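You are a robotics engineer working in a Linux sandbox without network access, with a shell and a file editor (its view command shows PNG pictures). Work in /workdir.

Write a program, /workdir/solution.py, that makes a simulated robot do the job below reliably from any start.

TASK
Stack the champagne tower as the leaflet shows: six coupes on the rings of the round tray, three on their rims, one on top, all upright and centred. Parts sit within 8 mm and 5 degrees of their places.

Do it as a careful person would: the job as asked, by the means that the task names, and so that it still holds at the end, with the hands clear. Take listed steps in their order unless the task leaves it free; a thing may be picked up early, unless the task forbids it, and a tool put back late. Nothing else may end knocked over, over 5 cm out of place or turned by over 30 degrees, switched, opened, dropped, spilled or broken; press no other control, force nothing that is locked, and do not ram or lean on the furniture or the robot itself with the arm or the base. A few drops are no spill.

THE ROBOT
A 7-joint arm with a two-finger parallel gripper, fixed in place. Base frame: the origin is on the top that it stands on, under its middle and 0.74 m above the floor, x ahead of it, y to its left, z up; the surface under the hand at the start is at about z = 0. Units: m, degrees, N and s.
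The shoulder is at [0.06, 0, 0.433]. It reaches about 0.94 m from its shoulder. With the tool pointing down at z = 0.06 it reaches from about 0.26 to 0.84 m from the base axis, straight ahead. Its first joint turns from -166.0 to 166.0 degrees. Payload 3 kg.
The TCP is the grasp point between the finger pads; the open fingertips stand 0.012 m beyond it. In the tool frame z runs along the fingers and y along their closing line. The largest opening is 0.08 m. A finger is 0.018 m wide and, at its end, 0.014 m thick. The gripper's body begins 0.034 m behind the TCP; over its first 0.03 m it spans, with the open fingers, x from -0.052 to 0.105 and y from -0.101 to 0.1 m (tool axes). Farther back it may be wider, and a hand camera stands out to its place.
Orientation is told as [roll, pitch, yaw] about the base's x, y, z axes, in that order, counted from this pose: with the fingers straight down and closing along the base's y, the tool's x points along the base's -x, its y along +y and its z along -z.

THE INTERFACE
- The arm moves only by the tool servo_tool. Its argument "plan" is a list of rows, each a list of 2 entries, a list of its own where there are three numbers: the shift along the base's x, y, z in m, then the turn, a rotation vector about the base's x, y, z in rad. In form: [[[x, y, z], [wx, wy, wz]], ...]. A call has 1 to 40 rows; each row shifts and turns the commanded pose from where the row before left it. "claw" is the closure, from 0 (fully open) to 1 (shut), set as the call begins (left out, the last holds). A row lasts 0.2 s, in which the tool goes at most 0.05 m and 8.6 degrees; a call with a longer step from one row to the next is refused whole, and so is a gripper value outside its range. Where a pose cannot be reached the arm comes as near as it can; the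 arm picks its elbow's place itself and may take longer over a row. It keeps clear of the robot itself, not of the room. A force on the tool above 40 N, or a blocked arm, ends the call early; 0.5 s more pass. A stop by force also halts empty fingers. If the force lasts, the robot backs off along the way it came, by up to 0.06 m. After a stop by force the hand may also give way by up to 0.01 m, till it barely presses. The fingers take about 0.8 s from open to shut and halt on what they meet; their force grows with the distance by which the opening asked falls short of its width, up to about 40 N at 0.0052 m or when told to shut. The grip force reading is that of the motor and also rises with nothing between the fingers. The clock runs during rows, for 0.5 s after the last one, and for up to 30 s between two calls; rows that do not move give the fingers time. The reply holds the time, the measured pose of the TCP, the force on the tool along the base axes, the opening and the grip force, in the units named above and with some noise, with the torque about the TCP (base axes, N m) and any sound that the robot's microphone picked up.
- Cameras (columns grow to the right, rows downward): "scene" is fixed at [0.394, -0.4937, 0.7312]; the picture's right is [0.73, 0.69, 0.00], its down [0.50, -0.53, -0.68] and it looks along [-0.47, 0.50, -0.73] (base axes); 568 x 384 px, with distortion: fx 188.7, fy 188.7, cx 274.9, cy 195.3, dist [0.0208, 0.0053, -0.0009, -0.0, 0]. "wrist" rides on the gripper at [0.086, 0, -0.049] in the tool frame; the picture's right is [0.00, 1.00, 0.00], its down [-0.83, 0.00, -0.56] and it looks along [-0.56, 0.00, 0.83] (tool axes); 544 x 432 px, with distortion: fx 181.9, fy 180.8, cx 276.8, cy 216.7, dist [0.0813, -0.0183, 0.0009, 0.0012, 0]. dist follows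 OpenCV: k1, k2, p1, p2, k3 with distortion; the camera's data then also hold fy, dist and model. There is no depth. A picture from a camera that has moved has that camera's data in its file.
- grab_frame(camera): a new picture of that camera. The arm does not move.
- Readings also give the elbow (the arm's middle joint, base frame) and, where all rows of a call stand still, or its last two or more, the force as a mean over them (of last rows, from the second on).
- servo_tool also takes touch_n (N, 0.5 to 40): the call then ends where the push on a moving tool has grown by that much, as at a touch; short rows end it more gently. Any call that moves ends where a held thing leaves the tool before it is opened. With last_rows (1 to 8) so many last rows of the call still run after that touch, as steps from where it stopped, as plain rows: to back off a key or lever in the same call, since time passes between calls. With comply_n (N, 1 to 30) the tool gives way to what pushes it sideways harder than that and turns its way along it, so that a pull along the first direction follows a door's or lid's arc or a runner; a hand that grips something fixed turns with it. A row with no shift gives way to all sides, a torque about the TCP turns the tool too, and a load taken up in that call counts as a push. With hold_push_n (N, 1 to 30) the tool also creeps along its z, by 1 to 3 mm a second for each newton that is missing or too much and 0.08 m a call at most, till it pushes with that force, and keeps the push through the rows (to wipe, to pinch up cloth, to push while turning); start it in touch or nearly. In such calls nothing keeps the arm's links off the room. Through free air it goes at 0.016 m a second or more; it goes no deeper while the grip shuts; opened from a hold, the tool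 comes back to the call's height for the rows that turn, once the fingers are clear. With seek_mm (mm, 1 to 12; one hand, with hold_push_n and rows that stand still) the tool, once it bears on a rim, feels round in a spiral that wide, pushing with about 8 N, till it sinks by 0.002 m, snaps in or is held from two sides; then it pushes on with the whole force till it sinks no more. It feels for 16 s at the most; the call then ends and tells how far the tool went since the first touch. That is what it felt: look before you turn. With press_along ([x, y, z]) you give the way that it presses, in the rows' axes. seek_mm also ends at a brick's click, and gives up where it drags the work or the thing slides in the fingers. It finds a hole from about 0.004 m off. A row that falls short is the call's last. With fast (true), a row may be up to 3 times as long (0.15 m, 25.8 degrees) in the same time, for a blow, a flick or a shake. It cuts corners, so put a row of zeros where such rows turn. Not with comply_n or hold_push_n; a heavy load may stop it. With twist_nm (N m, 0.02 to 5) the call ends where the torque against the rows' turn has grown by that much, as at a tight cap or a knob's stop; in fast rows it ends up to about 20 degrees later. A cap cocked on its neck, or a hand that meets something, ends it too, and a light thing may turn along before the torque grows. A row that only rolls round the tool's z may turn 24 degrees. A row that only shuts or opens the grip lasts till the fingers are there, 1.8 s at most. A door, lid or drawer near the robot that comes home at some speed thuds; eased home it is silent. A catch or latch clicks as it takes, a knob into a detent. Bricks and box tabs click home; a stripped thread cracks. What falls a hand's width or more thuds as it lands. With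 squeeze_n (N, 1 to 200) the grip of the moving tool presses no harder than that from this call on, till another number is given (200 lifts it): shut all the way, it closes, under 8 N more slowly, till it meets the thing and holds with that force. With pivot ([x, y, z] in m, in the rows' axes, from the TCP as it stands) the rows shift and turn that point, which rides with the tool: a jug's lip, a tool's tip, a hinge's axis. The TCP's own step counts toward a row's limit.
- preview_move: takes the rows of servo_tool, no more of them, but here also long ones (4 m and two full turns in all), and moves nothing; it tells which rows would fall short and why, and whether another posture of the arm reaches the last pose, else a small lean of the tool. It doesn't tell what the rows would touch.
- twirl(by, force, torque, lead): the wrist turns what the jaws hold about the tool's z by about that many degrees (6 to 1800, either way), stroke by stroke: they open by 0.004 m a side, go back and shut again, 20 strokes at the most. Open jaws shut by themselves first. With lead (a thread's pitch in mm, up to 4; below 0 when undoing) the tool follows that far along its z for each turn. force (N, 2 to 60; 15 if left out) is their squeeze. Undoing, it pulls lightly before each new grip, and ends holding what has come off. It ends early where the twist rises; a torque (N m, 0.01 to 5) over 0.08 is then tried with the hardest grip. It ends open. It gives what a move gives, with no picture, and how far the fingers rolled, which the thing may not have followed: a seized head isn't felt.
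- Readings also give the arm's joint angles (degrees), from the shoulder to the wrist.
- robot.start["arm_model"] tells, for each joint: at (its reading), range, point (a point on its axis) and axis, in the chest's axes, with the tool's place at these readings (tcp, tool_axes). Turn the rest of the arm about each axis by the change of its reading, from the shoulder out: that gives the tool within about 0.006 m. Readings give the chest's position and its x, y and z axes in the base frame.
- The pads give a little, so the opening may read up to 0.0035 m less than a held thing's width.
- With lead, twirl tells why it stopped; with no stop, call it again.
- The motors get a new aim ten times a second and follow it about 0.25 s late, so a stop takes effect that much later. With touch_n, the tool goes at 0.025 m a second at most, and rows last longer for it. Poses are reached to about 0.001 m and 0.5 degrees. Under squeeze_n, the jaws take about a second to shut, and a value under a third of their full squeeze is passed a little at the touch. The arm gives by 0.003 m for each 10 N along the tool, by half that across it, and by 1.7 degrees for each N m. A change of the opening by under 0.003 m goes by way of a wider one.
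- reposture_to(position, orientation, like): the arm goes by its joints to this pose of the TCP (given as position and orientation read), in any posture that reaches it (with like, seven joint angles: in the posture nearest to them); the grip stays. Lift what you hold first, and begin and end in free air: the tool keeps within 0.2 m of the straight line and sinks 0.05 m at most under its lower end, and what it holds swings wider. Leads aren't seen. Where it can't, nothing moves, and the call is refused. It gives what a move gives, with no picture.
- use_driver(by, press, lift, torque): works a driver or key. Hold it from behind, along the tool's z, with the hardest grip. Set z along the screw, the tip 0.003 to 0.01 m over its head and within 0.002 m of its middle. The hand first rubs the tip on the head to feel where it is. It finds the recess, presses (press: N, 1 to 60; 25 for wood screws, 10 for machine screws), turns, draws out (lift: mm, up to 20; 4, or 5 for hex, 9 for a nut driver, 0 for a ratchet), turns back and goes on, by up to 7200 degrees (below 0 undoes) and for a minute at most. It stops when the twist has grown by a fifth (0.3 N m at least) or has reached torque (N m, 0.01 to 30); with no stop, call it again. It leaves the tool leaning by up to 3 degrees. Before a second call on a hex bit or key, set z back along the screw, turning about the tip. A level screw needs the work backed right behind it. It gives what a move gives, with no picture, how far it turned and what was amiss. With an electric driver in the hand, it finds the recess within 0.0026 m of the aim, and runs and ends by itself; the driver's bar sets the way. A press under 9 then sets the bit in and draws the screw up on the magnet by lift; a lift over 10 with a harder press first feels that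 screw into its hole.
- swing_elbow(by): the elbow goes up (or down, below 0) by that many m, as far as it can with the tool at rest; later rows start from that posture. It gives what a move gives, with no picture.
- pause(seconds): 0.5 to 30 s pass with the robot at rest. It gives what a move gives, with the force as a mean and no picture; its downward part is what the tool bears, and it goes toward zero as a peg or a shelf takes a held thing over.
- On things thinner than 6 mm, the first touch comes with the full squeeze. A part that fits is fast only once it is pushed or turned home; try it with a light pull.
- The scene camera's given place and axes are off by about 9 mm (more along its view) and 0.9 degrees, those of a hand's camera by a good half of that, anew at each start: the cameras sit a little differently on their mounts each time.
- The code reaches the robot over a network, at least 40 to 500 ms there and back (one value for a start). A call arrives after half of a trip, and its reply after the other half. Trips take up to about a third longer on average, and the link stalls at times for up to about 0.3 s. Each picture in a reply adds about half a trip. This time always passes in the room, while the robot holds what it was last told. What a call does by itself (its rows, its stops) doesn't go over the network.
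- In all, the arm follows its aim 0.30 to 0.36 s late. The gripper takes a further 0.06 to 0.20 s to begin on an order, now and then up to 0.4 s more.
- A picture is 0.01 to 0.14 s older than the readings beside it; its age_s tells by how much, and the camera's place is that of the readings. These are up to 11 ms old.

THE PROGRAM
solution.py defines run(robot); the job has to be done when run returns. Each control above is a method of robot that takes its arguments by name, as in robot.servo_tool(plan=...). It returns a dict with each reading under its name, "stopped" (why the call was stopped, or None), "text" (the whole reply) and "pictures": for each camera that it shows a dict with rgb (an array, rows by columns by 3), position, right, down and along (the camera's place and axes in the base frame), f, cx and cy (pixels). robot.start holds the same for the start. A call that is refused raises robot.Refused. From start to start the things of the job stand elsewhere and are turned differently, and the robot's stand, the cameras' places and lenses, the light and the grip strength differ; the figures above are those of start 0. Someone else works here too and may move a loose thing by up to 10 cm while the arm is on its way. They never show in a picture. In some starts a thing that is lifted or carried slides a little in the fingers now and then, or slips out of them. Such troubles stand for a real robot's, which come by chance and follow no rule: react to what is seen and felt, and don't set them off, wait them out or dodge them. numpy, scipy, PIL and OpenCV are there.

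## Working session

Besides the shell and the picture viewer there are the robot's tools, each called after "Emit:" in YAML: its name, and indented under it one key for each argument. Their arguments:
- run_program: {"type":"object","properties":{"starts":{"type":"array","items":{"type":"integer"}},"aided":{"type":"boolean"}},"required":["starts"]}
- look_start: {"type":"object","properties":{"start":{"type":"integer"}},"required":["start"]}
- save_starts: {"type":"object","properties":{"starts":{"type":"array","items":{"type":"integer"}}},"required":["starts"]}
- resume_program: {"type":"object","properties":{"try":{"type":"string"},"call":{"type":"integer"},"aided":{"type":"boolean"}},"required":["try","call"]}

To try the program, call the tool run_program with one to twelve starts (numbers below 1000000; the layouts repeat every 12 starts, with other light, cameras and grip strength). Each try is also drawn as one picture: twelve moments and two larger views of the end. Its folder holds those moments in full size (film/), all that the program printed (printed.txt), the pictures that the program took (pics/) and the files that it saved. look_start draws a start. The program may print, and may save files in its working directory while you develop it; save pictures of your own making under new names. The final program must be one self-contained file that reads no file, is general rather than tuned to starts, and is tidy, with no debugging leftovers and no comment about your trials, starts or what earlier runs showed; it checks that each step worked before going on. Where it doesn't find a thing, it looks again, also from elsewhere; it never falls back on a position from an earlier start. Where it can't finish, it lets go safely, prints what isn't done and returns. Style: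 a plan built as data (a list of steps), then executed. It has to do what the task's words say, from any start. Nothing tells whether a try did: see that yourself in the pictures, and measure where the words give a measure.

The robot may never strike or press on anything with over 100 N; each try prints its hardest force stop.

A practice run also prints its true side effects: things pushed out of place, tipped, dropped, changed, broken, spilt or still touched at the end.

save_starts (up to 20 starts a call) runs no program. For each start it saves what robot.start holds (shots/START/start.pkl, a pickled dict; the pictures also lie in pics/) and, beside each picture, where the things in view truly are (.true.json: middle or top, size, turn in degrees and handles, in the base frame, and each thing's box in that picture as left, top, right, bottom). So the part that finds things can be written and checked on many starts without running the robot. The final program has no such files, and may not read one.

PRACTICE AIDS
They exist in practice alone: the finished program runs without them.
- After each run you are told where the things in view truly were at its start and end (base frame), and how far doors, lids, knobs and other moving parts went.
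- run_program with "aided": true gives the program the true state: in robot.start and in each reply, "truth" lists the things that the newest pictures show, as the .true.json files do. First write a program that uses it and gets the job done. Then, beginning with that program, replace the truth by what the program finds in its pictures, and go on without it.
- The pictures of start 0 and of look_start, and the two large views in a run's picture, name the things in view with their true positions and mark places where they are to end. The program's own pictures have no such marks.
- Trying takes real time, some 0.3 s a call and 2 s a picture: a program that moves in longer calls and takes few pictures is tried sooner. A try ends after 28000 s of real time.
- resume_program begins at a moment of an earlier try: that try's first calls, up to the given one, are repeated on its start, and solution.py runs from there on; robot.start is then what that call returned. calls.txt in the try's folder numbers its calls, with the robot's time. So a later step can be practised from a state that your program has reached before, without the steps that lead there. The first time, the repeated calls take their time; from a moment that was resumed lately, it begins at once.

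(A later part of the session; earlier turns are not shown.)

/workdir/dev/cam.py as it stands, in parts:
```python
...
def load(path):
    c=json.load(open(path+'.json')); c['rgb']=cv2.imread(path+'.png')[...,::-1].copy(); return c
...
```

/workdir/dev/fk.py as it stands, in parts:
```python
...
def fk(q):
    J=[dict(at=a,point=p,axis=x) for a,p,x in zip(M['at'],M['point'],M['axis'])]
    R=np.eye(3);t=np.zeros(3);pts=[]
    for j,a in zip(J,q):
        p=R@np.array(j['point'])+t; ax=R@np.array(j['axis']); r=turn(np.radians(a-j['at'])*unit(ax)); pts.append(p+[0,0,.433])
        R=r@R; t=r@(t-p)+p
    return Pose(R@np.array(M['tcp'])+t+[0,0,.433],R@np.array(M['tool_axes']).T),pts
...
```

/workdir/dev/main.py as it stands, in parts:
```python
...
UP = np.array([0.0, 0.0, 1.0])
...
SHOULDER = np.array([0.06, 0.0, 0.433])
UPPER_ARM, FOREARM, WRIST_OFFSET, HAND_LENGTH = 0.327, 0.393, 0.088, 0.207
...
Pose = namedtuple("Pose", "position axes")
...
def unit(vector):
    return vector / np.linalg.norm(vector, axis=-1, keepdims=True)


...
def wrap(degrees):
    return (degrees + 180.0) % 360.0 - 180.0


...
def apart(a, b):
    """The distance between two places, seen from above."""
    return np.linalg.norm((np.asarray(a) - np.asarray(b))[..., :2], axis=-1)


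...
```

```bash
cd /workdir/dev; cat p2.py p2b.py
```

```text
# ---------------------------------------------------------------------------------------- seeing

Ring = namedtuple("Ring", "paint centre axis radius")
CONTRAST = {"gold": 0.10, "light": 0.25}     # what a painted line surely has over its ground


class View:
    """A picture with its camera, as maps of goldenness and of lightness."""

    def __init__(self, picture):
        rgb = np.asarray(picture["rgb"], np.float32) + 12
        self.maps = {"gold": np.log(rgb[..., :2].mean(axis=2) / rgb[..., 2]),
                     "light": np.log(rgb.mean(axis=2))}
        axes = np.stack([picture["right"], picture["down"], picture["along"]], axis=1)
        self.axes = Rotation.from_matrix(axes).as_matrix()
        self.position = np.array(picture["position"], float)
        self.focal = np.array([picture["f"], picture.get("fy", picture["f"])])
        self.middle = np.array([picture["cx"], picture["cy"]])
        self.dist = [float(k) for k in picture.get("dist", np.zeros(5))]

    def mounted(self, error):
        """The same view with the camera shifted (mm) and turned (degrees) in its own axes."""
        view = copy.copy(self)
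        view.position = self.position + self.axes @ error[:3] / 1000
        view.axes = self.axes @ turn(np.radians(error[3:]))
        return view

    def riding(self, pose):
        """The same view, told in the frame of the tool that stood at this pose."""
        view = copy.copy(self)
        view.position, view.axes = (self.position - pose.position) @ pose.axes, pose.axes.T @ self.axes
        return view

    def filtered(self, function):
        view = copy.copy(self)
        view.maps = {paint: function(level) for paint, level in self.maps.items()}
        return view

    def project(self, points):
        """Pixels of points; what lies behind or far beside the lens lands outside the picture."""
        local = (points - self.position) @ self.axes
        depth = np.maximum(local[..., 2], np.hypot(local[..., 0], local[..., 1]) / 2 + 1e-6)
        x, y = local[..., 0] / depth, local[..., 1] / depth
        k1, k2, p1, p2, k3 = self.dist
        r2 = x * x + y * y
        gain = 1 + r2 * (k1 + r2 * (k2 + r2 * k3))
        bent = np.stack([x * gain + 2 * p1 * x * y + p2 * (r2 + 2 * x * x),
                         y * gain + 2 * p2 * x * y + p1 * (r2 + 2 * y * y)], axis=-1)
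        return np.where(local[..., 2:] > 0, bent * self.focal + self.middle, -100.0)

    def shows(self, points):
        """How well points show: 1 if near and well inside the picture, above the fingers."""
        share = self.project(points) / self.maps["light"].shape[::-1]
        inside = ((share > (0.13, 0.16)) & (share < (0.87, 0.62))).all(axis=-1)
        return inside * np.minimum(0.45 / np.linalg.norm(points - self.position, axis=-1), 1.0) ** 2

    def sample(self, paint, pixels):
        """A map's values at a table of pixels, NaN outside the picture."""
        return cv2.remap(self.maps[paint], pixels.astype(np.float32), None, cv2.INTER_LINEAR,
                         borderMode=cv2.BORDER_CONSTANT, borderValue=np.nan)

    def pixel_size(self, point):
        """How many metres a pixel spans at this point."""
        return np.linalg.norm(point - self.position) / self.focal[0]


class Grid:
    """A square of points seen from above."""

    def __init__(self, centre, half, step):
        self.step = step
        ticks = np.arange(-half, half, step)
        self.flat = np.stack(np.meshgrid(centre[0] + ticks, centre[1] + ticks, [0.0],
                                         indexing="ij"), axis=-1)[:, :, 0]

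    def at(self, height):
        return self.flat + height * UP

    def shifted(self, values, offset):
        """For each point, the value that lies this far from it."""
        shift = np.float32([[1, 0, -offset[1] / self.step], [0, 1, -offset[0] / self.step]])
        return cv2.warpAffine(values, shift, values.shape[::-1])

    def ring_votes(self, view, paint, height, radius, side):
        """For each point, the share of a level ring round it that shows as a painted line."""
        level = view.sample(paint, view.project(self.at(height)))
        votes = np.zeros_like(level)
        ways = heading(np.arange(0.0, 360.0, 15.0))
        for way in ways:
            ground = np.maximum(self.shifted(level, -side * way), self.shifted(level, side * way))
            line = np.nan_to_num(np.clip((level - ground) / CONTRAST[paint], 0, 1))
            votes += self.shifted(line, radius * way)
        return votes / len(ways)

    def peaks(self, votes, least, spacing):
        """The points with the most votes, best first."""
        votes, found = votes.copy(), []
        while votes.max() >= least:
            found.append(self.flat[np.unravel_index(votes.argmax(), votes.shape)])
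            votes[apart(self.flat, found[-1]) < spacing] = 0
        return found


def ring_points(ring, count=60):
    across = unit(np.cross(ring.axis, [1.0, 0.01, 0.02]))
    plane = np.stack([across, np.cross(ring.axis, across)])
    return ring.centre + ring.radius * heading(np.arange(count) * 360.0 / count)[:, :2] @ plane


def trace(view, ring, reach):
    """Looks across a ring, up to reach (mm) off, for the rising and falling edge of its line.

    Gives the pixels found, the normals that turn a pixel offset into mm, and which ones count.
    """
    points = ring_points(ring)
    pixels = view.project(points)
    along = np.roll(pixels, -1, axis=0) - np.roll(pixels, 1, axis=0) + 1e-9
    normal = unit(along[:, ::-1] * [1, -1])
    slopes = [((view.project(points + nudge) - pixels) * normal).sum(axis=1)
              for nudge in np.eye(3) / 1000]
    scale = np.clip(np.linalg.norm(slopes, axis=0), 0.6, 8.0)[:, None]
    fine, margin = 4, 28
    half = int(reach * fine)
    offsets = np.arange(-half - margin, half + margin + 1) / fine
    profile = view.sample(ring.paint, pixels[:, None] + offsets[:, None] * (scale * normal)[:, None])
    inside = np.isfinite(profile).all(axis=1)
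    rise = 2.5 * fine * ndimage.gaussian_filter1d(np.nan_to_num(profile), 0.6 * fine, order=1)
    centres = np.arange(margin, margin + 2 * half + 1)
    strength = np.max([np.maximum(rise[:, centres - k], 0) * np.maximum(-rise[:, centres + k], 0)
                       for k in range(4, 14)], axis=0) ** 0.5
    best = (strength * (1 - 0.4 * (offsets[centres] / reach) ** 2)).argmax(axis=1)
    clear = strength[np.arange(len(best)), best] > 0.6 * CONTRAST[ring.paint]
    return pixels + offsets[centres[best], None] * scale * normal, normal / scale, inside & clear


def fit_rings(model, guess, leeway, reaches):
    """Adjusts the numbers in guess till the (view, ring) pairs of model lie on their lines.

    Gives the numbers, and for each pair the share of the ring that agrees with them.
    """
    guess = np.array(guess, float)
    steps = np.zeros(len(guess))

    def misses(steps, traces):
        return [((view.project(ring_points(ring)) - found) * normal).sum(axis=1)[clear]
                for (view, ring), (found, normal, clear) in zip(model(guess + steps * leeway), traces)]

    for reach in reaches:
        traces = [trace(view, ring, reach) for view, ring in model(guess + steps * leeway)]
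        steps = least_squares(lambda s: np.concatenate(misses(s, traces) + [s]), steps,
                              loss="cauchy", f_scale=reach / 5, max_nfev=12).x
    shares = [np.sum(np.abs(miss) < 1.2) / len(clear)
              for miss, (_, _, clear) in zip(misses(steps, traces), traces)]
    return guess + steps * leeway, np.array(shares)


def tray_rings(tray):
    return [Ring("light", place, UP, RING_RADIUS) for place in tower_places(tray)[0]]


def coupe_rings(foot, axis=UP):
    return [Ring("gold", foot + height * axis, axis, radius) for height, radius in (RIM_BAND, FOOT_BAND)]


def spot_tray(view, centre, half):
    """Searches one view for the pattern of six rings. Gives the tray and how well it shows."""
    grid = Grid(centre, half, 0.003)
    side = np.clip(2.2 * view.pixel_size(np.append(centre[:2], 0.0)), 0.006, 0.011)
    votes = grid.ring_votes(view, "light", TRAY_FLOOR, RING_RADIUS, side)
    votes = np.maximum(cv2.dilate(votes, np.ones((3, 3))) - cv2.blur(votes, (11, 11)), 0)
    best = (None, 0.0)
    for angle in np.arange(0.0, 120.0, 3.0):
        total = np.mean([grid.shifted(votes, place) for place in tower_places([0, 0, angle])[0]], axis=0)
        if total.max() > best[1]:
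            x, y, _ = grid.flat[np.unravel_index(total.argmax(), total.shape)]
            best = (np.array([x, y, angle]), total.max())
    return best


def calibrate(views, tray):
    """Finds the tray and the error of the hand camera's mount from views of the tray's rings."""
    def model(numbers):
        rings = tray_rings(numbers[:3])
        return [(view, ring) for view in (v.mounted(numbers[3:]) for v in views) for ring in rings]

    leeway = np.array([0.02, 0.02, 5, 6, 6, 6, 1, 1, 1])
    numbers, shares = fit_rings(model, np.append(tray, np.zeros(6)), leeway, (9, 6, 3, 2))
    return numbers[:3], numbers[3:], shares.reshape(len(views), -1).mean(axis=1)


def tray_stays(views, tray):
    """Whether the tray is still at this place; two of its rings must show well in each view."""
    def model(numbers):
        return [(view, ring) for view in views for ring in tray_rings(numbers)]

    found, shares = fit_rings(model, tray, np.array([0.005, 0.005, 3.0]), (3, 2))
    shift = apart(tower_places(found)[0], tower_places(tray)[0]).max()
    note("tray again", shift, np.sort(shares)[-2 * len(views):].mean())
    return shift < 0.004 and np.sort(shares)[-2 * len(views):].mean() > 0.45


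def measure_coupe(views, coupe, reaches=(5, 3, 2)):
    """Refines the place of a coupe at rest. Gives it, and the shares of rim and foot per view."""
    def moved(numbers):
        return Coupe(coupe.foot + [numbers[0], numbers[1], 0.0], turn(numbers[2] * UP) @ coupe.axis)

    numbers, shares = fit_rings(lambda n: [(view, ring) for view in views for ring in coupe_rings(*moved(n))],
                                np.zeros(3), np.array([0.01, 0.01, 0.15]), reaches)
    return moved(numbers), shares.reshape(-1, 2)


def coupe_votes(views, grid, height):
    """For each point, how well an upright coupe shows there in its two best views."""
    votes = [0.65 * grid.ring_votes(view, "gold", height + RIM_BAND[0], RIM_BAND[1], 0.006)
             + 0.35 * grid.ring_votes(view, "gold", height + FOOT_BAND[0], FOOT_BAND[1], 0.006)
             for view in views]
    return np.sort(votes, axis=0)[-2:].mean(axis=0)


def find_coupes(views, centre, half, height, known):
    """The upright coupes that stand at this height within a square, each with how well it shows.

    Where one is known to stand, less of it need show.
    """
    grid = Grid(centre, half + 0.05, 0.002)
    guesses = [(foot, 0.15) for foot in known if np.isclose(foot[2], height)]
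    guesses += [(peak + height * UP, 0.0) for peak in grid.peaks(coupe_votes(views, grid, height), 0.3, 0.05)]
    found = []
    for foot, trust in guesses:
        coupe, shares = measure_coupe(views, Coupe(foot, UP))
        found.append((trust + np.sort(shares @ [0.65, 0.35])[-2:].mean(), coupe.foot))
    return [(quality, foot) for quality, foot in found if quality > 0.43]


def count_coupes(views, tray, known):
    """The feet of the coupes on the table, on the tray and on each other; ten at the most."""
    found = [item for item in find_coupes(views, tray, 0.6, 0.0, known) if apart(item[1][:2], tray[:2]) > TRAY_RADIUS]
    for places, half in zip(tower_places(tray), (TRAY_RADIUS, 0.08, 0.03)):
        tier = [item for item in find_coupes(views, tray, half, places[0, 2], known)
                if apart(item[1][:2], tray[:2]) <= half]
        found += tier
        if len(tier) < 3:
            break
    feet = []
    for _, foot in sorted(found, key=lambda item: -item[0]):
        if all(np.linalg.norm(foot - other) > 0.07 for other in feet):
            feet.append(foot)
    note("count", [round(q, 2) for q, f in sorted(found, key=lambda item: -item[0]) if any(f is g for g in feet)])
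    return feet[:len(SLOTS)]


def measure_tilted(views, coupe, reaches=(6, 4, 2, 2)):
    """Refines the place and the axis of a coupe. Gives it, and the shares of rim and foot per view."""
    across = unit(np.cross(coupe.axis, [1.0, 0.01, 0.02]))
    ways = np.stack([across, np.cross(coupe.axis, across)])
    rim = coupe.foot + COUPE_HEIGHT * coupe.axis

    def moved(numbers):
        axis = unit(coupe.axis + numbers[3:] @ ways)
        return Coupe(rim + numbers[:3] - COUPE_HEIGHT * axis, axis)

    numbers, shares = fit_rings(lambda n: [(view, ring) for view in views for ring in coupe_rings(*moved(n))],
                                np.zeros(5), np.array([0.01, 0.01, 0.01, 0.15, 0.15]), reaches)
    return moved(numbers), shares.reshape(-1, 2)


def measure_held(view, coupe, pose):
    """Finds a held coupe that may have slid down, or swung about the closing line, from how it hung."""
    def attempt(drop, swing):
        swung = turn(np.radians(swing) * pose.axes[:, 1])
        foot = pose.position + swung @ (coupe.foot - pose.position) - drop * UP
        return measure_tilted([view], Coupe(foot, swung @ coupe.axis))

    found = [attempt(0.0, 0.0)]
    if found[0][1].sum() < 1.3:
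        found += [attempt(drop, swing) for drop in (0.0, 0.007, 0.014) for swing in (-16, -8, 0, 8, 16)]
    return max(found, key=lambda result: result[1].sum())


def find_fallen(views, tray, feet):
    """The coupes that lie on their sides, as many as are missing from those that stand."""
    def lines(level):
        return np.clip(cv2.dilate(level - cv2.medianBlur(level, 5), np.ones((3, 3))) / CONTRAST["gold"], 0, 1)

    grid = Grid(tray, 0.7, 0.004)
    model = np.vstack([ring_points(ring, 16) for ring in coupe_rings(*lying(np.zeros(3), 0.0))])
    model = (model - COUPE_HEIGHT / 2 * heading(0.0)).round(3)
    levels = [{height: np.nan_to_num(view.sample("gold", view.project(grid.at(height)))) for height in set(model[:, 2])}
              for view in (view.filtered(lines) for view in views)]

    def votes_for(angle):
        points = model @ turn(np.radians(angle) * UP).T
        each = [np.mean([grid.shifted(level[height], point) for point, height in zip(points, model[:, 2])], axis=0)
                for level in levels]
        return np.sort(each, axis=0)[-3:].mean(axis=0)

    angles = np.arange(0.0, 360.0, 10.0)
    free = np.all([apart(grid.flat, foot) > 0.06 for foot in feet] + [np.ones(grid.flat.shape[:2])], axis=0)
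    votes = np.array([votes_for(angle) for angle in angles]) * free
    found = []
    for peak in grid.peaks(votes.max(axis=0), 0.4, 0.07)[:6]:
        angle = angles[votes[:, apart(grid.flat, peak) < grid.step / 2].argmax()]
        coupe, shares = measure_tilted(views, lying(peak - COUPE_HEIGHT / 2 * heading(angle), angle))
        floor = TRAY_FLOOR if apart(coupe.foot[:2], tray[:2]) < TRAY_RADIUS else 0.0
        found.append((np.sort(shares @ [0.65, 0.35])[-3:].mean(),
                      lying(np.append(coupe.foot[:2], floor), bearing(coupe.axis))))
    found.sort(key=lambda item: -item[0])
    note("fallen", [(q, c.foot + 0.045 * c.axis, bearing(c.axis), c.axis[2]) for q, c in found[:3]])
    return [coupe for quality, coupe in found[:len(SLOTS) - len(feet)] if quality > 0.5]

def spot_leaflet(views, tray):
    """Searches round the tray for a leaning sheet on which the views show the same print.

    Gives the middle of its lower edge and the level direction into it, or None.
    """
    step = 0.012
    gaps = np.arange(0.15, 0.36, 0.008)
    sides = np.arange(-0.36, 0.36, step)
    rises = np.arange(0.05, 1.0, 0.045)
    soft = [view.filtered(lambda level: cv2.GaussianBlur(level, (0, 0), 2.0)) for view in views]

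    def best_at(angle):
        into, along = heading(angle), heading(angle + 90.0)
        edges = np.append(tray[:2], 0.0) + gaps[:, None, None] * into + sides[:, None] * along
        face = edges[:, :, None] + rises[:, None] * (LEAFLET_SETBACK * into + LEAFLET_HEIGHT * UP)
        prints = []
        for view in soft:
            level = view.sample("light", view.project(face.reshape(-1, len(rises), 3)))
            level = np.nan_to_num(level - cv2.blur(np.nan_to_num(level), (5, 5)))
            prints.append(np.tanh(level / 0.1).reshape(face.shape[:3]))
        alike = (np.sum(prints, axis=0) ** 2 - np.sum(np.square(prints), axis=0)).mean(axis=2)
        alike = ndimage.uniform_filter1d(alike, int(LEAFLET_WIDTH / step), mode="constant")
        index = np.unravel_index(alike.argmax(), alike.shape)
        return alike[index], angle, edges[index]

    coarse = sorted((best_at(angle) for angle in np.arange(0.0, 360.0, 5.0)), key=lambda b: b[0])
    score, angle, edge = max((best_at(coarse[-1][1] + change) for change in np.arange(-4.0, 5.0)),
                             key=lambda b: b[0])
    return (edge, heading(angle)) if score > 2 * coarse[len(coarse) // 2][0] else None
```

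```bash
cd /workdir/dev; cat fk.py lay.py t4.py t14.py sum.py; ls ../runs | tail -30
```

```text
import pickle,numpy as np
from main import *
M=pickle.load(open('../shots/0/start.pkl','rb'))['arm_model']
def fk(q):
    J=[dict(at=a,point=p,axis=x) for a,p,x in zip(M['at'],M['point'],M['axis'])]
    R=np.eye(3);t=np.zeros(3);pts=[]
    for j,a in zip(J,q):
        p=R@np.array(j['point'])+t; ax=R@np.array(j['axis']); r=turn(np.radians(a-j['at'])*unit(ax)); pts.append(p+[0,0,.433])
        R=r@R; t=r@(t-p)+p
    return Pose(R@np.array(M['tcp'])+t+[0,0,.433],R@np.array(M['tool_axes']).T),pts
if __name__=='__main__':
    import re
    np.set_printoptions(precision=3,suppress=True)
    for l in open('../runs/010_start0/log.txt'):
        if 'leant' in l:
            q=np.array(re.findall(r'\(([^()]*)\)',l)[-1].split(),float); P,pts=fk(q)
            O=outline(Pose(P.position[None],P.axes[None]))[0]
            print(P.position,P.axes[:,2],'outline max y',O[:,1].max().round(3),O[O[:,1].argmax()],pts[4],pts[6])
import pickle,json,glob,numpy as np
def layout(s):
    """true tray(x,y,corner bearing), coupe feet, leaflet(edge,into), others, start"""
    st=pickle.load(open(f'../shots/{s}/start.pkl','rb')); T={}
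    for f in glob.glob(f'../shots/{s}/pics/*.true.json'):
        for t in json.load(open(f))['things']: T[tuple(t['centre'])]=t
    for k in (s+12,):
        for f in glob.glob(f'../runs/006_start{k}/snap*.pkl'):
            for t in pickle.load(open(f,'rb'))[0].get('truth',[]):
                if 'coupe' not in t['name']: T[tuple(t['centre'])]=t
    T=list(T.values()); tr=[t for t in T if 'tray' in t['name']][0]
    lf=[t for t in T if t['name']=='leaflet']
    feet=[np.array(t['centre'])*[1,1,0] for t in T if 'coupe' in t['name']]
    if lf:
        a=np.radians(lf[0]['yaw']+90); into=np.array([np.cos(a),np.sin(a),0]); leaf=(np.array(lf[0]['centre'])*[1,1,0]-0.0965*into,into)
    else: leaf=None
    return np.array([*tr['centre'][:2],(tr['yaw']-90)%120]),feet,leaf,[t for t in T if t['name'] not in('leaflet','tower tray','champagne coupe')],st
import main,time,sys
from main import *
from lay import layout
main.note=lambda *a:0
np.set_printoptions(precision=2,suppress=True,linewidth=170)
for s in map(int,sys.argv[1:]):
    tray,feet,leaf,oth,st=layout(s)
    if leaf is None: leaf=layout(2)[2]
    T=Table(); T.tray,T.leaflet=tray,leaf; T.feet=feet; T.ever_seen=list(feet); out=[]; t0=time.time(); cur=over_tray(tray)[-1]; win=np.cross(UP,leaf[1]); mx=-9
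    for slot in T.open_slots():
        c,t=min(T.transfers(slot),key=lambda o:o[0])
        a=holding_pose(t.source,t.grip.held,t.pick_axes);b=holding_pose(t.target,t.grip.held,t.put_axes)
        w=T.route(cur,drawn_out(a,t.grip,HOVER))
        r=T.route(raised(a,.03),raised(b,OVER_RIMS),t.grip.held,t.source.foot)
        P=Pose(np.array([p.position for p in w+r]),np.array([p.axes for p in w+r])); mx=max(mx,((outline(P)-np.append(tray[:2],0))@win).max())
        out.append('%.1f/%d/%.2f/%d%%'%(c,round(25*t.grip.cost**.5),r[-2].position[2],100*np.mean([p.position[2]<0.13 for p in r])))
        T.remove(t.source); T.add(t.target); cur=raised(b,HOVER)
    print(s,' '.join(out),'win %.2f'%mx,round(time.time()-t0,1))
import main,time,sys
from main import *
from lay import layout
main.note=lambda *a:0
np.set_printoptions(precision=2,suppress=True,linewidth=170)
rng=np.random.default_rng(1)
for s in map(int,sys.argv[1:]):
    tray,feet,leaf,oth,st=layout(s)
    if leaf is None: leaf=layout(2)[2]
    out=[];t0=time.time()
    for k in range(14):
        T=Table(); T.tray,T.leaflet=tray,leaf; T.ever_seen=list(feet); T.feet=[np.array(T.mark(q)) for q in SLOTS[:9]]
        while True:
            f=feet[rng.integers(10)]; p=f+rng.uniform(0,.5)*(np.append(tray[:2],0)-f)+np.append(rng.normal(0,.05,2),0); c=lying(p,rng.uniform(0,360))
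            if all(T.clearance(q*[1,1,0]+.06*UP,T.feet)>.04 for q in (c.foot,c.foot+.09*c.axis)): break
        T.fallen=[c]; O=T.rescues(c)
        if O: cst,t=min(O,key=lambda o:o[0]); out.append('%s%.1f'%('F' if t.grip.cost else 'W',cst))
        else: out.append('-(%.2f,%.2f,%d)'%(*c.foot[:2],bearing(c.axis)))
    print(s,' '.join(out),round(time.time()-t0))
import re,sys,glob,numpy as np
V='-v' in sys.argv
for d in sorted(sum((glob.glob(f'/workdir/runs/{a}_*') for a in sys.argv[1:]),[]),key=lambda d:int(d.split('start')[-1])):
    L=open(d+'/log.txt').read().split('\n'); print('==',d.split('/')[-1],end=' ')
    q=[abs(int(re.search(r'q \((\S+) (\S+) (\S+)',l).group(3))) for l in L if 'PIC' in l]; print('maxq3',max(q),'unw',sum('unwind' in l for l in L),'pics',len(q),end=' ')
    S=[l for l in L if ' survey ' in l]
    if S:
        o=np.array([x.split() for x in re.findall(r'\[(.*?)\]',S[-1])],float)
        print('final',S[-1].split()[2],len(o),'maxoff',np.linalg.norm(o,axis=1).max().round(1) if len(o) else '', end=' ')
    print('minq',min([float(x) for l in L if ' count ' in l for x in re.findall(r'[\d.]+',l)[1:]] or [0]),'rounds',sum(' count ' in l for l in L),'/',len(S))
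    for l in L:
        m=re.search(r' hold .*tilt ([\d.e-]+) slid \[(.*?)\] moved ([\d.e-]+)',l)
        if m and float(m.group(3))>4: print('   slide',l.split()[0],'slid',m.group(2),'moved',m.group(3),'tilt',m.group(1))
        if re.search(r'SETBACK|NEW champagne coupe .* \d\d$|NEW tower|INJECT',l) or ('TEXT' in l and 'preview' not in l and 'swing_elbow' not in l and not re.search(r'TEXT \S+ (hardest|stops so far)[^|]*(\| stops so far[^|]*)?$',l)): print('  ',l[:150])
012_start0
013_start24
013_start25
013_start26
013_start27
013_start28
013_start29
013_start31
013_start35
014_start1
014_start3
014_start7
015_start0
015_start1
015_start3
016_start0
016_start1
016_start4
017_start36
017_start37
017_start38
017_start39
017_start40
017_start41
017_start42
017_start43
017_start44
017_start45
017_start46
017_start47
```

```bash
cd /workdir; grep -v "PIC\|TRUE\|hold\|count" runs/017_start41/log.txt | cut -c1-330 | sed -n 1,200p | tail -75
```

```text
#277 fallen ((0.7597 [ 0.2976 -0.4028 0.036 ] 168.4 0.1104) (0.3186 [ 0.6194 -0.3471 0.041 ] -24.7 0.1104) (0.315 [ 0.5444 -0.2124 0.041 ] 150 0.1104))
#277 survey 9 ((2 0)) ([0.9 2. ] [-0.4 -1.1] [ 2.3 -1.2] [-1.5 -0.2] [0.8 4.1] [-1.5 1.2] [-1. 1.4] [-0.8 -0.6] [ 1.8 -0.6])
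#277 SETBACK no coupe for the next place is in reach (0.3839 -0.2493 0.3831) 0.0224
#279  TEXT swing_elbow out of reach, approached as far as the arm can: row 1 (0.3442 -0.3989 0.3802) 0.0224 (-23.7 -7.4 -30.3 133.9 -5.1 52.5 -26.3)
#282  TEXT swing_elbow out of reach, approached as far as the arm can: row 1 (0.3442 -0.3987 0.3795) 0.0224 (-28.6 1.7 -32.9 123.6 21.1 71 43.4)
#285  TEXT swing_elbow out of reach, approached as far as the arm can: row 1 (0.2974 -0.3355 0.3803) 0.0224 (-27.2 -15.8 -28.7 140 -1.7 64.7 31.1)
#288 fallen ((0.6833 [ 0.2987 -0.4019 0.036 ] 169.5 0.1104) (0.3483 [ 0.5697 -0.279 0.041 ] -110.3 0.1104) (0.3308 [ 0.6085 -0.3524 0.041 ] -40.61 0.1104))
#288 survey 9 ((2 0)) ([1.4 2.2] [-0.3 -1.1] [ 1.7 -0.6] [-0.4 0.5] [0.9 1.9] [-1.6 1.2] [-0.5 1.4] [-0.7 -0.7] [ 1.9 -0.6])
#289 CHOOSE (0 5.971 [ 0.3427 -0.4101 0.031 ] [ 0.7263 -0.3948 0. ] 0 [ 0.5 -65.9 0.1 27.1 31.7 -95.9] [ 0.8 -27.8 0.1 -13.8 -43.2 3.3]) 6
#291  TEXT swing_elbow out of reach, approached as far as the arm can: row 1 (0.2083 -0.4259 0.0645) 0.0224 (60 -55.8 -156.8 141.9 -45.5 -30.2 104.7)
#292 sight ([ 0.3409 -0.4091 0.031 ] [-0.9717 0.2086 0.1104]) [-0.0017 0.001 0. ] [[0.8667 0.8167]]
#295 pinch [-0.0006 -0.0009 0.0004] 0.0046 26.9 (0.9 0.6 2.3)
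#300  TEXT servo_tool the forearm leant on something, up to 15 N (0.7452 -0.3633 0.1362) 0.0041 (120.2 -66.6 -140.9 82.3 -111.1 28.1 76.3)
#302  TEXT servo_tool the forearm leant on something, up to 17 N (0.7456 -0.3624 0.1336) 0.0041 (120.5 -66.8 -140.9 82.2 -111 28.9 76.4)
#303  TEXT servo_tool the forearm leant on something, up to 27 N (0.7457 -0.3623 0.1342) 0.0041 (120.3 -66.9 -140.8 82.2 -111 28.4 76)
#304  TEXT servo_tool the forearm leant on something, up to 28 N (0.7446 -0.3628 0.1334) 0.0041 (120.4 -66.7 -141 82.3 -111.5 29.1 76.7)
#305  TEXT servo_tool the forearm leant on something, up to 40 N | hardest press of base, trunk or arm so far: 39 N (0.7421 -0.3613 0.0972) 0.0041 (119.5 -72.4 -139.1 79.6 -115.3 30.1 76.7)
#306  NEW champagne coupe (0.373 -0.345 0.05) 0
#306  NEW champagne coupe (0.449 -0.367 0.05) 0
#306  NEW champagne coupe (0.501 -0.317 0.127) 35
#306  NEW champagne coupe (0.419 -0.323 0.14) 0
#306  NEW champagne coupe (0.543 -0.371 0.05) 0
#307  TEXT servo_tool the forearm leant on something, up to 4 N | hardest press of base, trunk or arm so far: 39 N (0.7448 -0.3628 0.1014) 0.0041 (119.7 -72.2 -138.9 79.3 -115.6 30.4 76.7)
#308  TEXT servo_tool hardest press of base, trunk or arm so far: 39 N (0.7452 -0.3624 0.1025) 0.0041 (119.6 -72.2 -138.8 79.4 -115.5 30 76.2)
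#309  TEXT servo_tool hardest press of base, trunk or arm so far: 39 N (0.7449 -0.3619 0.093) 0.0041 (119.9 -73.4 -139 78.5 -117.4 30.2 78)
#309 touch stopped in row 13: the force on the tool changed by as much [-0.0002 0.0002 0.0008] (0.1 0.3 -0.7) 0.0041
#310  TEXT servo_tool hardest press of base, trunk or arm so far: 39 N (0.7449 -0.3619 0.093) 0.0219 (119.9 -73.4 -139 78.5 -117.4 30.2 78)
#311  TEXT servo_tool hardest press of base, trunk or arm so far: 39 N (0.7513 -0.3572 0.1368) 0.0219 (118.3 -68.9 -136.3 82.3 -113.4 32.2 75.1)
#312  TEXT swing_elbow out of reach, approached as far as the arm can: row 1 | hardest press of base, trunk or arm so far: 39 N (0.7515 -0.357 0.137) 0.0219 (132 -61.1 -156.7 80.6 -101.6 20.2 80.6)
#313  TEXT servo_tool hardest press of base, trunk or arm so far: 39 N (0.3101 -0.3233 0.3816) 0.0219 (79.5 29.5 -133.3 146.9 25.5 57.2 39.6)
#313 room 0.1846 (79.5 29.5 -133.3 146.9 25.5 57.2 39.6)
#314  TEXT reposture_to hardest press of base, trunk or arm so far: 39 N (0.3112 -0.3239 0.3801) 0.0219 (-59.3 -20.4 7 148.2 3.1 52 57.5)
#314 unwind (-59.3 -20.4 7 148.2 3.1 52 57.5) (0.3112 -0.3239 0.3801) None
#315  TEXT servo_tool hardest press of base, trunk or arm so far: 39 N (0.4958 -0.3694 0.3816) 0.0219 (-52 10.5 9.3 111.7 9.1 64.8 53.4)
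#316  NEW champagne coupe (0.511 -0.266 0.05) 0
#316  NEW champagne coupe (0.433 -0.396 0.05) 0
#316  NEW champagne coupe (0.489 -0.333 0.04) 84
#316  NEW champagne coupe (0.411 -0.32 0.14) 0
#316  NEW champagne coupe (0.727 -0.395 0.045) 0
#317  TEXT servo_tool hardest press of base, trunk or arm so far: 39 N (0.5549 -0.4225 0.3793) 0.0219 (-56.1 25.8 22.2 91.4 -20.5 72.6 -47.2)
#318  TEXT swing_elbow out of reach, approached as far as the arm can: row 1 | hardest press of base, trunk or arm so far: 39 N (0.555 -0.4224 0.3793) 0.0219 (-56.1 25.8 22.2 91.5 -20.5 72.6 -47.1)
#320  TEXT servo_tool hardest press of base, trunk or arm so far: 39 N (0.4338 -0.3174 0.3804) 0.0219 (-56.8 -6.6 16.3 133.9 2.4 52.3 28.3)
#322  TEXT servo_tool hardest press of base, trunk or arm so far: 39 N (0.5611 -0.2734 0.3815) 0.0219 (-49.3 7.2 21.3 117.7 -3.1 55.5 61.9)
#323 fallen ((0.6514 [ 0.4875 -0.3308 0.041 ] -157.7 0.1104) (0.3667 [ 0.5615 -0.3035 0.041 ] -101.9 0.1104) (0.3636 [ 0.7296 -0.8436 0.036 ] -153.6 0.1104))
#323 survey 9 ((0 1) (0 3) (0 2) (1 1) (1 2) (2 0)) ([0.3 2.4] [3.6 4.4] [-3.1 2.2] [-0.2 4.1])
#323 SETBACK a coupe still lies on its side (0.5611 -0.2734 0.3815) 0.0219
#324  TEXT servo_tool hardest press of base, trunk or arm so far: 39 N (0.5105 -0.3507 0.3787) 0.0219 (-59.9 10.8 20.2 112.5 7 63.5 54.4)
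#326  TEXT servo_tool hardest press of base, trunk or arm so far: 39 N (0.5741 -0.3984 0.3808) 0.0219 (-59.2 26.9 29.3 91.3 -23.1 73.4 -46.1)
#327  TEXT swing_elbow out of reach, approached as far as the arm can: row 1 | hardest press of base, trunk or arm so far: 39 N (0.5741 -0.3977 0.3808) 0.0219 (-47.2 24.6 14.6 91.8 -16.4 71.7 -49.9)
#329  TEXT servo_tool hardest press of base, trunk or arm so far: 39 N (0.4469 -0.2997 0.3806) 0.0219 (-46.7 -6.5 8.7 134 1.5 52.5 28.9)
#331  TEXT servo_tool hardest press of base, trunk or arm so far: 39 N (0.5729 -0.2452 0.381) 0.0219 (-39.5 6.6 14.2 118.2 -1.6 55.4 61.4)
#332 fallen ((0.6883 [ 0.4884 -0.3326 0.041 ] -157.8 0.1104) (0.3589 [ 0.5604 -0.3057 0.041 ] -103 0.1104) (0.2947 [ 0.3582 -0.2852 0.041 ] -132.7 0.1104))
#332 survey 9 ((0 1) (0 3) (0 2) (1 1) (1 2) (2 0)) ([-0.2 2.3] [3.4 4.2] [-2.8 1.7] [-0.5 4. ])
#332 SETBACK no coupe for the next place is in reach (0.5729 -0.2452 0.381) 0.0219
#333  TEXT servo_tool hardest press of base, trunk or arm so far: 39 N (0.4895 -0.3732 0.3787) 0.0219 (-49.2 10 5.5 112.7 10.2 64 52.3)
#335  TEXT servo_tool hardest press of base, trunk or arm so far: 39 N (0.4298 -0.3211 0.3792) 0.0219 (-47.3 -6.3 6.1 133.9 1.3 52.4 29)
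#337  TEXT servo_tool hardest press of base, trunk or arm so far: 39 N (0.5504 -0.4257 0.3789) 0.0219 (-48.1 24.5 11.7 91.9 -15.6 71.6 -50.2)
#339  TEXT servo_tool hardest press of base, trunk or arm so far: 39 N (0.5578 -0.2765 0.3791) 0.0219 (-34.2 6.7 5.3 118 -0.7 55.2 60.4)
#340 fallen ((0.6706 [ 0.4861 -0.3305 0.041 ] -158.3 0.1104) (0.3389 [ 0.5592 -0.3013 0.041 ] -100.2 0.1104) (0.3136 [ 0.3609 -0.2835 0.041 ] -88.69 0.1104))
#340 survey 9 ((0 1) (0 3) (0 2) (1 1) (1 2) (2 0)) ([0.5 2.4] [3.6 4.3] [-2.9 2.2] [-0.3 3.9])
#340 SETBACK no coupe for the next place is in reach (0.5578 -0.2765 0.3791) 0.0219
#341  TEXT servo_tool hardest press of base, trunk or arm so far: 39 N (0.5696 -0.4025 0.3798) 0.0219 (-46.2 24.6 12.8 91.7 -16.1 72 -49.8)
#343  TEXT servo_tool hardest press of base, trunk or arm so far: 39 N (0.506 -0.3519 0.3809) 0.0219 (-41.1 9.8 -0.1 112.5 11.2 64.7 51.9)
#345  TEXT servo_tool hardest press of base, trunk or arm so far: 39 N (0.4429 -0.303 0.3802) 0.0219 (-39.2 -6.5 0.7 134.1 0.5 52.6 29.6)
#347  TEXT servo_tool hardest press of base, trunk or arm so far: 39 N (0.5683 -0.2518 0.3791) 0.0219 (-32.4 6.4 6.2 118.5 -0.7 55.1 60.4)
#348 fallen ((0.6292 [ 0.4876 -0.3329 0.041 ] -156.9 0.1104) (0.3656 [ 0.5587 -0.3026 0.041 ] -102.1 0.1104) (0.3406 [ 0.5019 -0.4197 0.036 ] 170.6 0.1104))
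#348 survey 9 ((0 1) (0 3) (0 2) (1 1) (1 2) (2 0)) ([-0.3 2.1] [3.4 4.5] [-3.3 1.6] [-0.5 4.1])
#348 SETBACK no coupe for the next place is in reach (0.5683 -0.2518 0.3791) 0.0219
#349  TEXT servo_tool hardest press of base, trunk or arm so far: 39 N (0.4588 -0.4045 0.3805) 0.0219 (-52.1 14.3 0.6 106.3 19.9 75 46.4)
#351  TEXT servo_tool hardest press of base, trunk or arm so far: 39 N (0.4592 -0.4059 0.3797) 0.0219 (-50.4 6.8 5 117.9 -0.7 55.6 -29.5)
#353  TEXT servo_tool hardest press of base, trunk or arm so far: 39 N (0.5341 -0.3142 0.3803) 0.0219 (-40.2 10 3.9 112.4 10.8 64.6 52.1)
#355  TEXT servo_tool hardest press of base, trunk or arm so far: 39 N (0.5893 -0.2083 0.378) 0.0219 (-30.3 6.8 8.9 118.2 -0.9 55.1 60.5)
#356 fallen ((0.6492 [ 0.4881 -0.3331 0.041 ] -157.6 0.1104) (0.2428 [ 0.5593 -0.3081 0.041 ] 72.45 0.1104) (0.2419 [ 0.3624 -0.282 0.041 ] 64.06 0.1104))
#356 survey 9 ((0 1) (0 3) (0 2) (1 1) (1 2) (2 0)) ([-0.4 1.8] [3. 3.7] [-3.1 2.3] [-0.3 4.1])
#356 SETBACK no coupe for the next place is in reach (0.5893 -0.2083 0.378) 0.0219
```

```bash
cd /workdir/dev; python3 -c "
import pickle,numpy as np
np.set_printoptions(precision=4,suppress=True)
for s in (0,1,3):
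    M=pickle.load(open(f'../shots/{s}/start.pkl','rb'))['arm_model']
    for k,v in M.items(): print(k,v if isinstance(v,str) else np.array(v))
    if s==0:
        from fk import *
        P,pts=fk(np.zeros(7)); print(P); print(np.array(pts))
    break
"; cd ..; grep -v "PIC\|TRUE\|count" runs/017_start43/log.txt | cut -c1-300 | sed -n 1,45p
```

```text
at [  5.49 -12.29   2.27 148.76   0.7   43.52   7.18]
range [[-164.  164.]
 [ -99.   99.]
 [-164.  164.]
 [   6.  174.]
 [-164.  164.]
 [ -33.  179.]
 [-209.  119.]]
point [[ 0.06    0.      0.    ]
 [ 0.06    0.      0.    ]
 [-0.007  -0.0064  0.3088]
 [ 0.0729  0.0045  0.3263]
 [ 0.3945  0.0461  0.1047]
 [ 0.3945  0.0461  0.1047]
 [ 0.4818  0.0572 -0.0023]]
axis [[ 0.      0.      1.    ]
 [-0.0956  0.9954  0.    ]
 [-0.2119 -0.0204  0.9771]
 [-0.134   0.9909 -0.0084]
 [ 0.6832  0.0862 -0.7251]
 [-0.1252  0.9921  0.    ]
 [ 0.      0.     -1.    ]]
slides [False False False False False False False]
tcp [ 0.4818  0.0572 -0.1023]
tool_axes [[-1.     -0.0003  0.    ]
 [-0.0003  1.      0.    ]
 [ 0.      0.     -1.    ]]
Pose(position=array([-0.028,  0.   ,  1.34 ]), axes=array([[ 1.    ,  0.0002,  0.0001],
       [-0.0002,  1.    , -0.    ],
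       [-0.0001,  0.    ,  1.    ]]))
[[ 0.06    0.      0.433 ]
 [ 0.06    0.      0.433 ]
 [ 0.06    0.      0.749 ]
 [ 0.1425 -0.      0.749 ]
 [ 0.0599 -0.      1.133 ]
 [ 0.0599 -0.      1.133 ]
 [-0.028   0.      1.24  ]]
#1 search [ 0.3 -0.1 57. ] 0.6922
#11 tray [ 0.3 -0. 56.4] [ 1.2 -2.9 6.7 0.7 -0.2 -0.1] [0.9639 1. 1. 1. 1. ] 0.684
#11 leaflet ([ 0.4853 -0.0519 0. ] [0.9998 0.0175 0. ])
#11 survey 10 ((0 1) (0 5) (0 3) (0 4) (0 0) (0 2) (1 1) (1 0) (1 2) (2 0)) ()
#12 CHOOSE (0 10.55 [0.4208 0.19 0. ] [ 0.1889 -0.0371 0.005 ] 1.638 [ 0.4 24.2 0.1 11.7 31.5 -43.4] [ 0.2 -28.7 0.1 11.7 31.5 47. ]) 480
#14 sight ([0.4219 0.1895 0. ] [0. 0. 1.]) [ 0.0011 -0.0005 0. ] [[0.85 0.6333]]
#20 pinch [-0.0006 0.0007 -0.0002] 0.0054 38.1 (0.7 0.3 0.5)
#22 hold [0.4196 0.1911 0.0762] tilt 0.9736 slid [-1.2844 -1.6972] moved 2.606 [[0.9 0.7]] 0.0054
#24 hold [ 0.2012 -0.0345 0.0769] tilt 0.7536 slid [-2.6 -1.6] moved 2.884 [[0.7333 0.7333]] 0.0054
#26 hold [ 0.1892 -0.0368 0.1651] tilt 0.4396 slid [-2.5 -1.7] moved 1.26 [[0.8167 0.6667]] 0.0054
#27 SETBACK stopped in row 7: the force on the tool changed by as much as was asked; the commanded pose now lies on the row's line, as far along as the tool got (0.1983 -0.0735 0.1836) 0.0054
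#29 hold [0.4241 0.1902 0.0678] tilt 0.1767 slid [-1.5147 -1.5101] moved 0.5997 [[0.8833 0.7167]] 0.0054
#34  TEXT swing_elbow out of reach, approached as far as the arm can: row 1 (0.4056 0.1493 0.1325) 0.0223 (46.7 24.9 -29.8 141.4 52.8 52.8 -6.5)
#36  TEXT swing_elbow out of reach, approached as far as the arm can: row 1 (0.2811 -0.2489 0.3801) 0.0223 (-40.8 -36.1 -7.8 160.4 -5.3 55.5 -55.7)
#37  NEW gold-rimmed flute (0.315 -0.555 0.072) 0
#40 SETBACK the arm fell short (0.3815 0.0008 0.3841) 0.0223
#46  TEXT swing_elbow out of reach, approached as far as the arm can: row 1 (0.3957 0.015 0.3791) 0.0223 (-26.1 -20.4 27.3 143.4 7.6 79.5 -7.5)
#49  TEXT swing_elbow out of reach, approached as far as the arm can: row 1 (0.3556 0.1426 0.3763) 0.0223 (-7.4 -23.6 26.5 146.6 18.3 78.7 11.7)
#50 tray again 0.0001242 1
#50 survey 10 ((0 1) (0 5) (0 3) (0 4) (0 0) (0 2) (1 1) (1 0) (1 2) (2 0)) ()
#51 CHOOSE (0 10.68 [0.3228 0.1927 0. ] [ 0.1889 -0.0371 0.005 ] 1.638 [ 0.3 33.5 0.1 11.7 31.5 -60.2] [ 0.2 -28.7 0.1 11.7 31.5 47. ]) 480
#53  TEXT swing_elbow out of reach, approached as far as the arm can: row 1 (0.2962 0.1505 0.1345) 0.0223 (-4.2 12.7 25.8 162.2 56.3 31.3 -3.3)
#54 sight ([0.3239 0.1921 0. ] [0. 0. 1.]) [ 0.0011 -0.0007 0. ] [[0.85 0.65]]
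#58 pinch [0.0003 0.0002 0.0012] 0.0043 37.8 (-0.6 0.9 0.7)
#60 hold [0.3201 0.1926 0.0771] tilt 0.7998 slid [ 0.1 -2.1] moved 2.212 [[0.9 0.6]] 0.0043
#62 hold [ 0.1943 -0.0333 0.0696] tilt 2.105 slid [ 0.9094 -1.3196] moved 5.312 [[0.8167 0.7667]] 0.0037
#64 hold [ 0.1858 -0.0389 0.1624] tilt 1.882 slid [ 0.662 -1.3693] moved 0.5282 [[0.7833 0.7667]] 0.0037
#65 SETBACK stopped in row 8: the force on the tool changed by as much as was asked; the commanded pose now lies on the row's line, as far along as the tool got (0.1997 -0.0716 0.1897) 0.0037
#67 hold [0.3196 0.1933 0.0677] tilt 3.384 slid [ 2.6 -1.1] moved 6.02 [[0.9 0.7667]] 0.0037
#72  TEXT swing_elbow out of reach, approached as far as the arm can: row 1 (0.2996 0.1548 0.1374) 0.0226 (80.3 16.3 -49.9 161.4 75.5 41.8 -12)
#74  TEXT swing_elbow out of reach, approached as far as the arm can: row 1 (0.2485 -0.2678 0.3825) 0.0226 (-45.2 -37.6 -9.9 160.8 -7.1 56.8 -54.1)
#79  TEXT swing_elbow out of reach, approached as far as the arm can: row 1 (0.3879 -0.0417 0.3779) 0.0226 (-30.7 -20.7 22.7 144.5 6.1 79.2 -6.7)
#82  TEXT swing_elbow out of reach, approached as far as the arm can: row 1 (0.3736 0.0959 0.3794) 0.0226 (-3.9 -21.1 20.2 144.9 5.5 79.2 -5.5)
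#83 tray again 0.0001095 1
#83 survey 10 ((0 1) (0 5) (0 3) (0 4) (0 0) (0 2) (1 1) (1 0) (1 2) (2 0)) ()
#84 CHOOSE (0 10.72 [ 0.3157 -0.2731 0. ] [ 0.1889 -0.0371 0.005 ] 1.638 [ 0.3 -44.1 0.1 -11.7 31.5 55.8] [ 0.2 -4.3 0.1 -11.7 31.5 -51.5]) 480
#86  NEW gin miniature (0.415 -0.565 0.051) 0
#86  NEW lemon spiral (0.21 -0.592 0.013) 30
#86  NEW garnish dish (0.21 -0.62 0.005) 0
#86 sight ([ 0.3171 -0.2722 0. ] [0. 0. 1.]) [0.0014 0.0009 0. ] [[0.7167 0.4333]]
#92 pinch [ 0.0003 -0.0012 0.0001] 0.0053 38.4 (0.1 0 0.8)
#94 hold [ 0.3124 -0.2725 0.0765] tilt 1.768 slid [-2.2 -2.2] moved 5.248 [[0.8167 0.6833]] 0.0053
#96 hold [ 0.199 -0.0451 0.0762] tilt 1.925 slid [-2.6 -2.1] moved 3.431 [[0.8833 0.5667]] 0.0053
#98 hold [ 0.1906 -0.0393 0.1659] tilt 1.862 slid [-2.3 -1.4] moved 1.287 [[0.7833 0.6 ]] 0.0053
#100 hold [ 0.1888 -0.0377 0.0897] tilt 0.3039 slid [-2.3 -1.3] moved 0.5762 [[0.8167 0.6167]] 0.0053
```

```bash
cd /workdir; grep -rh "joints allow" runs/*/printed.txt | head -3 | cut -c1-600; grep -rh "preview" runs/01[4-7]*/log.txt | cut -c1-330 | head -8; ls runs/017_start43 runs/017_start43/pics | head -20; grep -h "PIC" runs/017_start43/log.txt | sed -n 5,32p | cut -c1-150
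```

```text
joints allow a turn about the tool's z of: [150.0, -180.0]
runs/017_start43:
calls.txt
film
film.png
log.txt
pics
printed.txt
solution.py

runs/017_start43/pics:
000_scene.json
000_scene.png
000_wrist.json
000_wrist.png
001_scene.json
001_scene.png
003_wrist.json
003_wrist.png
006_wrist.json
006_wrist.png
#9  PIC wrist t 9.3 (0.2875 -0.1975 0.3815) (0 17.9 9) 0.0798 q (-25 -33 -8 156 -17 71 -33)
#11  PIC wrist t 12.5 (0.3553 -0.0656 0.3795) (-0.1 12.1 77.7) 0.0798 q (0 -42 -6 164 -18 60 -72)
#14  PIC wrist t 24.4 (0.3997 0.1496 0.1335) (11.8 31.5 -19.1) 0.0233 q (1 20 13 145 35 40 4)
#22  PIC wrist t 35.4 (0.4046 0.1566 0.1179) (11.6 31.4 -19.3) 0.0054 q (0 24 15 143 35 38 5)
#24  PIC wrist t 39 (0.2096 -0.0712 0.1173) (11.1 31.4 16.1) 0.0054 q (-8 11 -11 172 -12 29 -20)
#26  PIC wrist t 43.9 (0.199 -0.0728 0.2058) (10.9 32 17.8) 0.0054 q (102 63 -88 172 56 79 -74)
#29  PIC wrist t 51.7 (0.4098 0.1557 0.1097) (10.7 31.8 -19.6) 0.0054 q (86 63 -66 136 84 88 -19)
#37  PIC wrist t 70.5 (0.2811 -0.2489 0.3801) (0.1 -0.2 11.6) 0.0223 q (-40 -36 -7 160 -5 55 -55)
#39  PIC wrist t 72.5 (0.3574 -0.1339 0.38) (-0.3 23.9 5.1) 0.0223 q (-35 -22 15 147 -4 76 -24)
#42  PIC wrist t 77.3 (0.2949 -0.237 0.377) (0.2 12.1 14.1) 0.0223 q (-41 -30 1 156 -10 62 -49)
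#44  PIC wrist t 79.3 (0.3723 -0.123 0.3778) (0.3 24.2 8.4) 0.0223 q (-33 -20 16 145 -5 76 -25)
#47  PIC wrist t 82.4 (0.3957 0.015 0.3791) (0.1 24.3 2.2) 0.0223 q (-26 -20 27 143 7 79 -7)
#50  PIC wrist t 85.7 (0.3556 0.1426 0.3763) (0 23.9 -4) 0.0223 q (-7 -23 26 146 18 78 11)
#54  PIC wrist t 94.8 (0.2962 0.1505 0.1345) (11.8 31.4 -26.6) 0.0223 q (-4 12 25 162 56 31 -3)
#60  PIC wrist t 103.5 (0.3014 0.1605 0.1203) (11.7 31.4 -26.6) 0.0043 q (-5 17 27 159 56 28 -3)
#62  PIC wrist t 106.6 (0.2057 -0.0693 0.1137) (11.5 31.7 16.3) 0.0037 q (-9 12 -9 172 -13 28 -19)
#64  PIC wrist t 111.5 (0.1981 -0.074 0.2066) (11 31.7 18.2) 0.0037 q (102 62 -89 173 55 78 -74)
#67  PIC wrist t 118.9 (0.3047 0.1591 0.114) (10.7 29.6 -27.1) 0.0037 q (107 61 -69 156 97 87 -16)
#75  PIC wrist t 137.3 (0.2485 -0.2678 0.3825) (0.3 0 4.9) 0.0226 q (-45 -37 -9 160 -7 56 -54)
#77  PIC wrist t 139.8 (0.3434 -0.173 0.3772) (0 24 -0.7) 0.0226 q (-37 -21 11 146 -6 75 -24)
#80  PIC wrist t 142.8 (0.3879 -0.0417 0.3779) (-0.1 24.2 -6.8) 0.0226 q (-30 -20 22 144 6 79 -6)
#83  PIC wrist t 146.6 (0.3736 0.0959 0.3794) (-0.4 24 16.7) 0.0226 q (-3 -21 20 144 5 79 -5)
#86  PIC wrist t 155.4 (0.3041 -0.228 0.1325) (-11.6 31.4 11.6) 0.0226 q (-28 16 -6 152 -52 37 0)
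#94  PIC wrist t 166.7 (0.304 -0.2366 0.1174) (-11.7 31.7 12) 0.0053 q (-29 20 -6 150 -55 36 1)
#96  PIC wrist t 170 (0.2262 -0.0199 0.1167) (-11.2 30.1 -52.6) 0.0053 q (-31 11 17 172 12 27 23)
#98  PIC wrist t 174.9 (0.2197 -0.0148 0.2065) (-11.2 30.1 -55.2) 0.0053 q (106 48 -100 173 57 78 -5)
#100  PIC wrist t 179.4 (0.2182 -0.0144 0.1308) (-10.6 32.1 -54.9) 0.0053 q (79 41 -69 168 70 65 -14)
#102  PIC wrist t 181.7 (0.2192 -0.0146 0.1029) (-10.6 31.6 -55.5) 0.0053 q (72 44 -59 165 76 63 -17)
```

```bash
cd /workdir/dev; cp -r . ../dev_backup_ctx3 2>/dev/null; rm -f ../dev_backup_ctx3/*.pkl; cat > t16.py <<'EOF'
from fk import *
np.set_printoptions(precision=1,suppress=True,linewidth=170)
def dot(a,b): return (a*b).sum(axis=-1)
def plain(poses,n,damp):
    fingers = poses.axes[..., 2]
    flange = poses.position - HAND_LENGTH * fingers - SHOULDER
    hinge = unit(np.cross(UP, flange))
    for _ in range(n):
        offset = unit(np.cross(fingers, hinge))
        wrist = flange - WRIST_OFFSET * offset
        span, out = np.linalg.norm(wrist, axis=-1), unit(wrist * [1, 1, 0])
        slope = (np.arctan2(apart(wrist, 0), wrist[..., 2]) + np.radians(12.1)
                 + np.arccos(np.clip((span**2 + FOREARM**2 - UPPER_ARM**2) / (2 * span * FOREARM), -1, 1)))
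        forearm = np.sin(slope)[..., None] * out + np.cos(slope)[..., None] * UP
        hinge = unit(damp*hinge+np.cross(forearm, fingers))
    q5=np.degrees(np.arccos(np.clip(dot(hinge,np.cross(UP,out)),-1,1)))
    q6=np.degrees(np.arctan2(dot(forearm,offset),dot(forearm,fingers)))
    q7=wrap(np.degrees(np.arctan2(dot(offset,poses.axes[...,1]),-dot(offset,poses.axes[...,0])))+45)-45
    return span,q5,q6,q7
rng=np.random.default_rng(0)
Q=np.stack([rng.uniform(-60,60,3000),rng.uniform(-30,60,3000),np.zeros(3000),rng.uniform(60,172,3000),rng.uniform(-100,100,3000),rng.uniform(-10,100,3000),rng.uniform(-200,110,3000)],1)
P=[fk(q)[0] for q in Q]; P=Pose(np.array([p.position for p in P]),np.array([p.axes for p in P]))
ok=(P.axes[:,2,2]<-0.5)&(P.position[:,2]>0.02)&(P.position[:,2]<.4)
for n,d in((3,0),(6,0),(4,.2),(6,.2),(6,.4),(10,.3)):
    s,q5,q6,q7=plain(P,n,d); e=np.max(np.abs([q5-np.abs(Q[:,4]),q6-Q[:,5],q7-Q[:,6]]),axis=0)
    print(n,d,[ (lo,np.percentile(e[ok&(Q[:,5]>lo)&(Q[:,5]<lo+10)],[50,90]).round(1).tolist()) for lo in (-10,0,10,20,30,50)])
EOF
python3 t16.py
```

```text
3 0 [(-10, [123.8, 179.6]), (0, [37.7, 78.6]), (10, [11.8, 30.0]), (20, [4.8, 12.1]), (30, [2.0, 6.6]), (50, [0.9, 3.6])]
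6 0 [(-10, [151.0, 238.9]), (0, [42.4, 116.6]), (10, [2.8, 22.1]), (20, [0.3, 1.9]), (30, [0.1, 0.4]), (50, [0.0, 0.1])]
4 0.2 [(-10, [14.3, 204.0]), (0, [0.3, 7.5]), (10, [0.1, 1.2]), (20, [0.1, 0.2]), (30, [0.1, 0.1]), (50, [0.0, 0.1])]
6 0.2 [(-10, [37.0, 210.5]), (0, [0.1, 2.8]), (10, [0.0, 0.3]), (20, [0.0, 0.1]), (30, [0.0, 0.1]), (50, [0.0, 0.0])]
6 0.4 [(-10, [32.0, 206.4]), (0, [1.5, 14.1]), (10, [0.3, 1.3]), (20, [0.1, 0.3]), (30, [0.1, 0.1]), (50, [0.0, 0.1])]
10 0.3 [(-10, [19.5, 210.7]), (0, [0.1, 2.0]), (10, [0.0, 0.2]), (20, [0.0, 0.1]), (30, [0.0, 0.1]), (50, [0.0, 0.0])]
```

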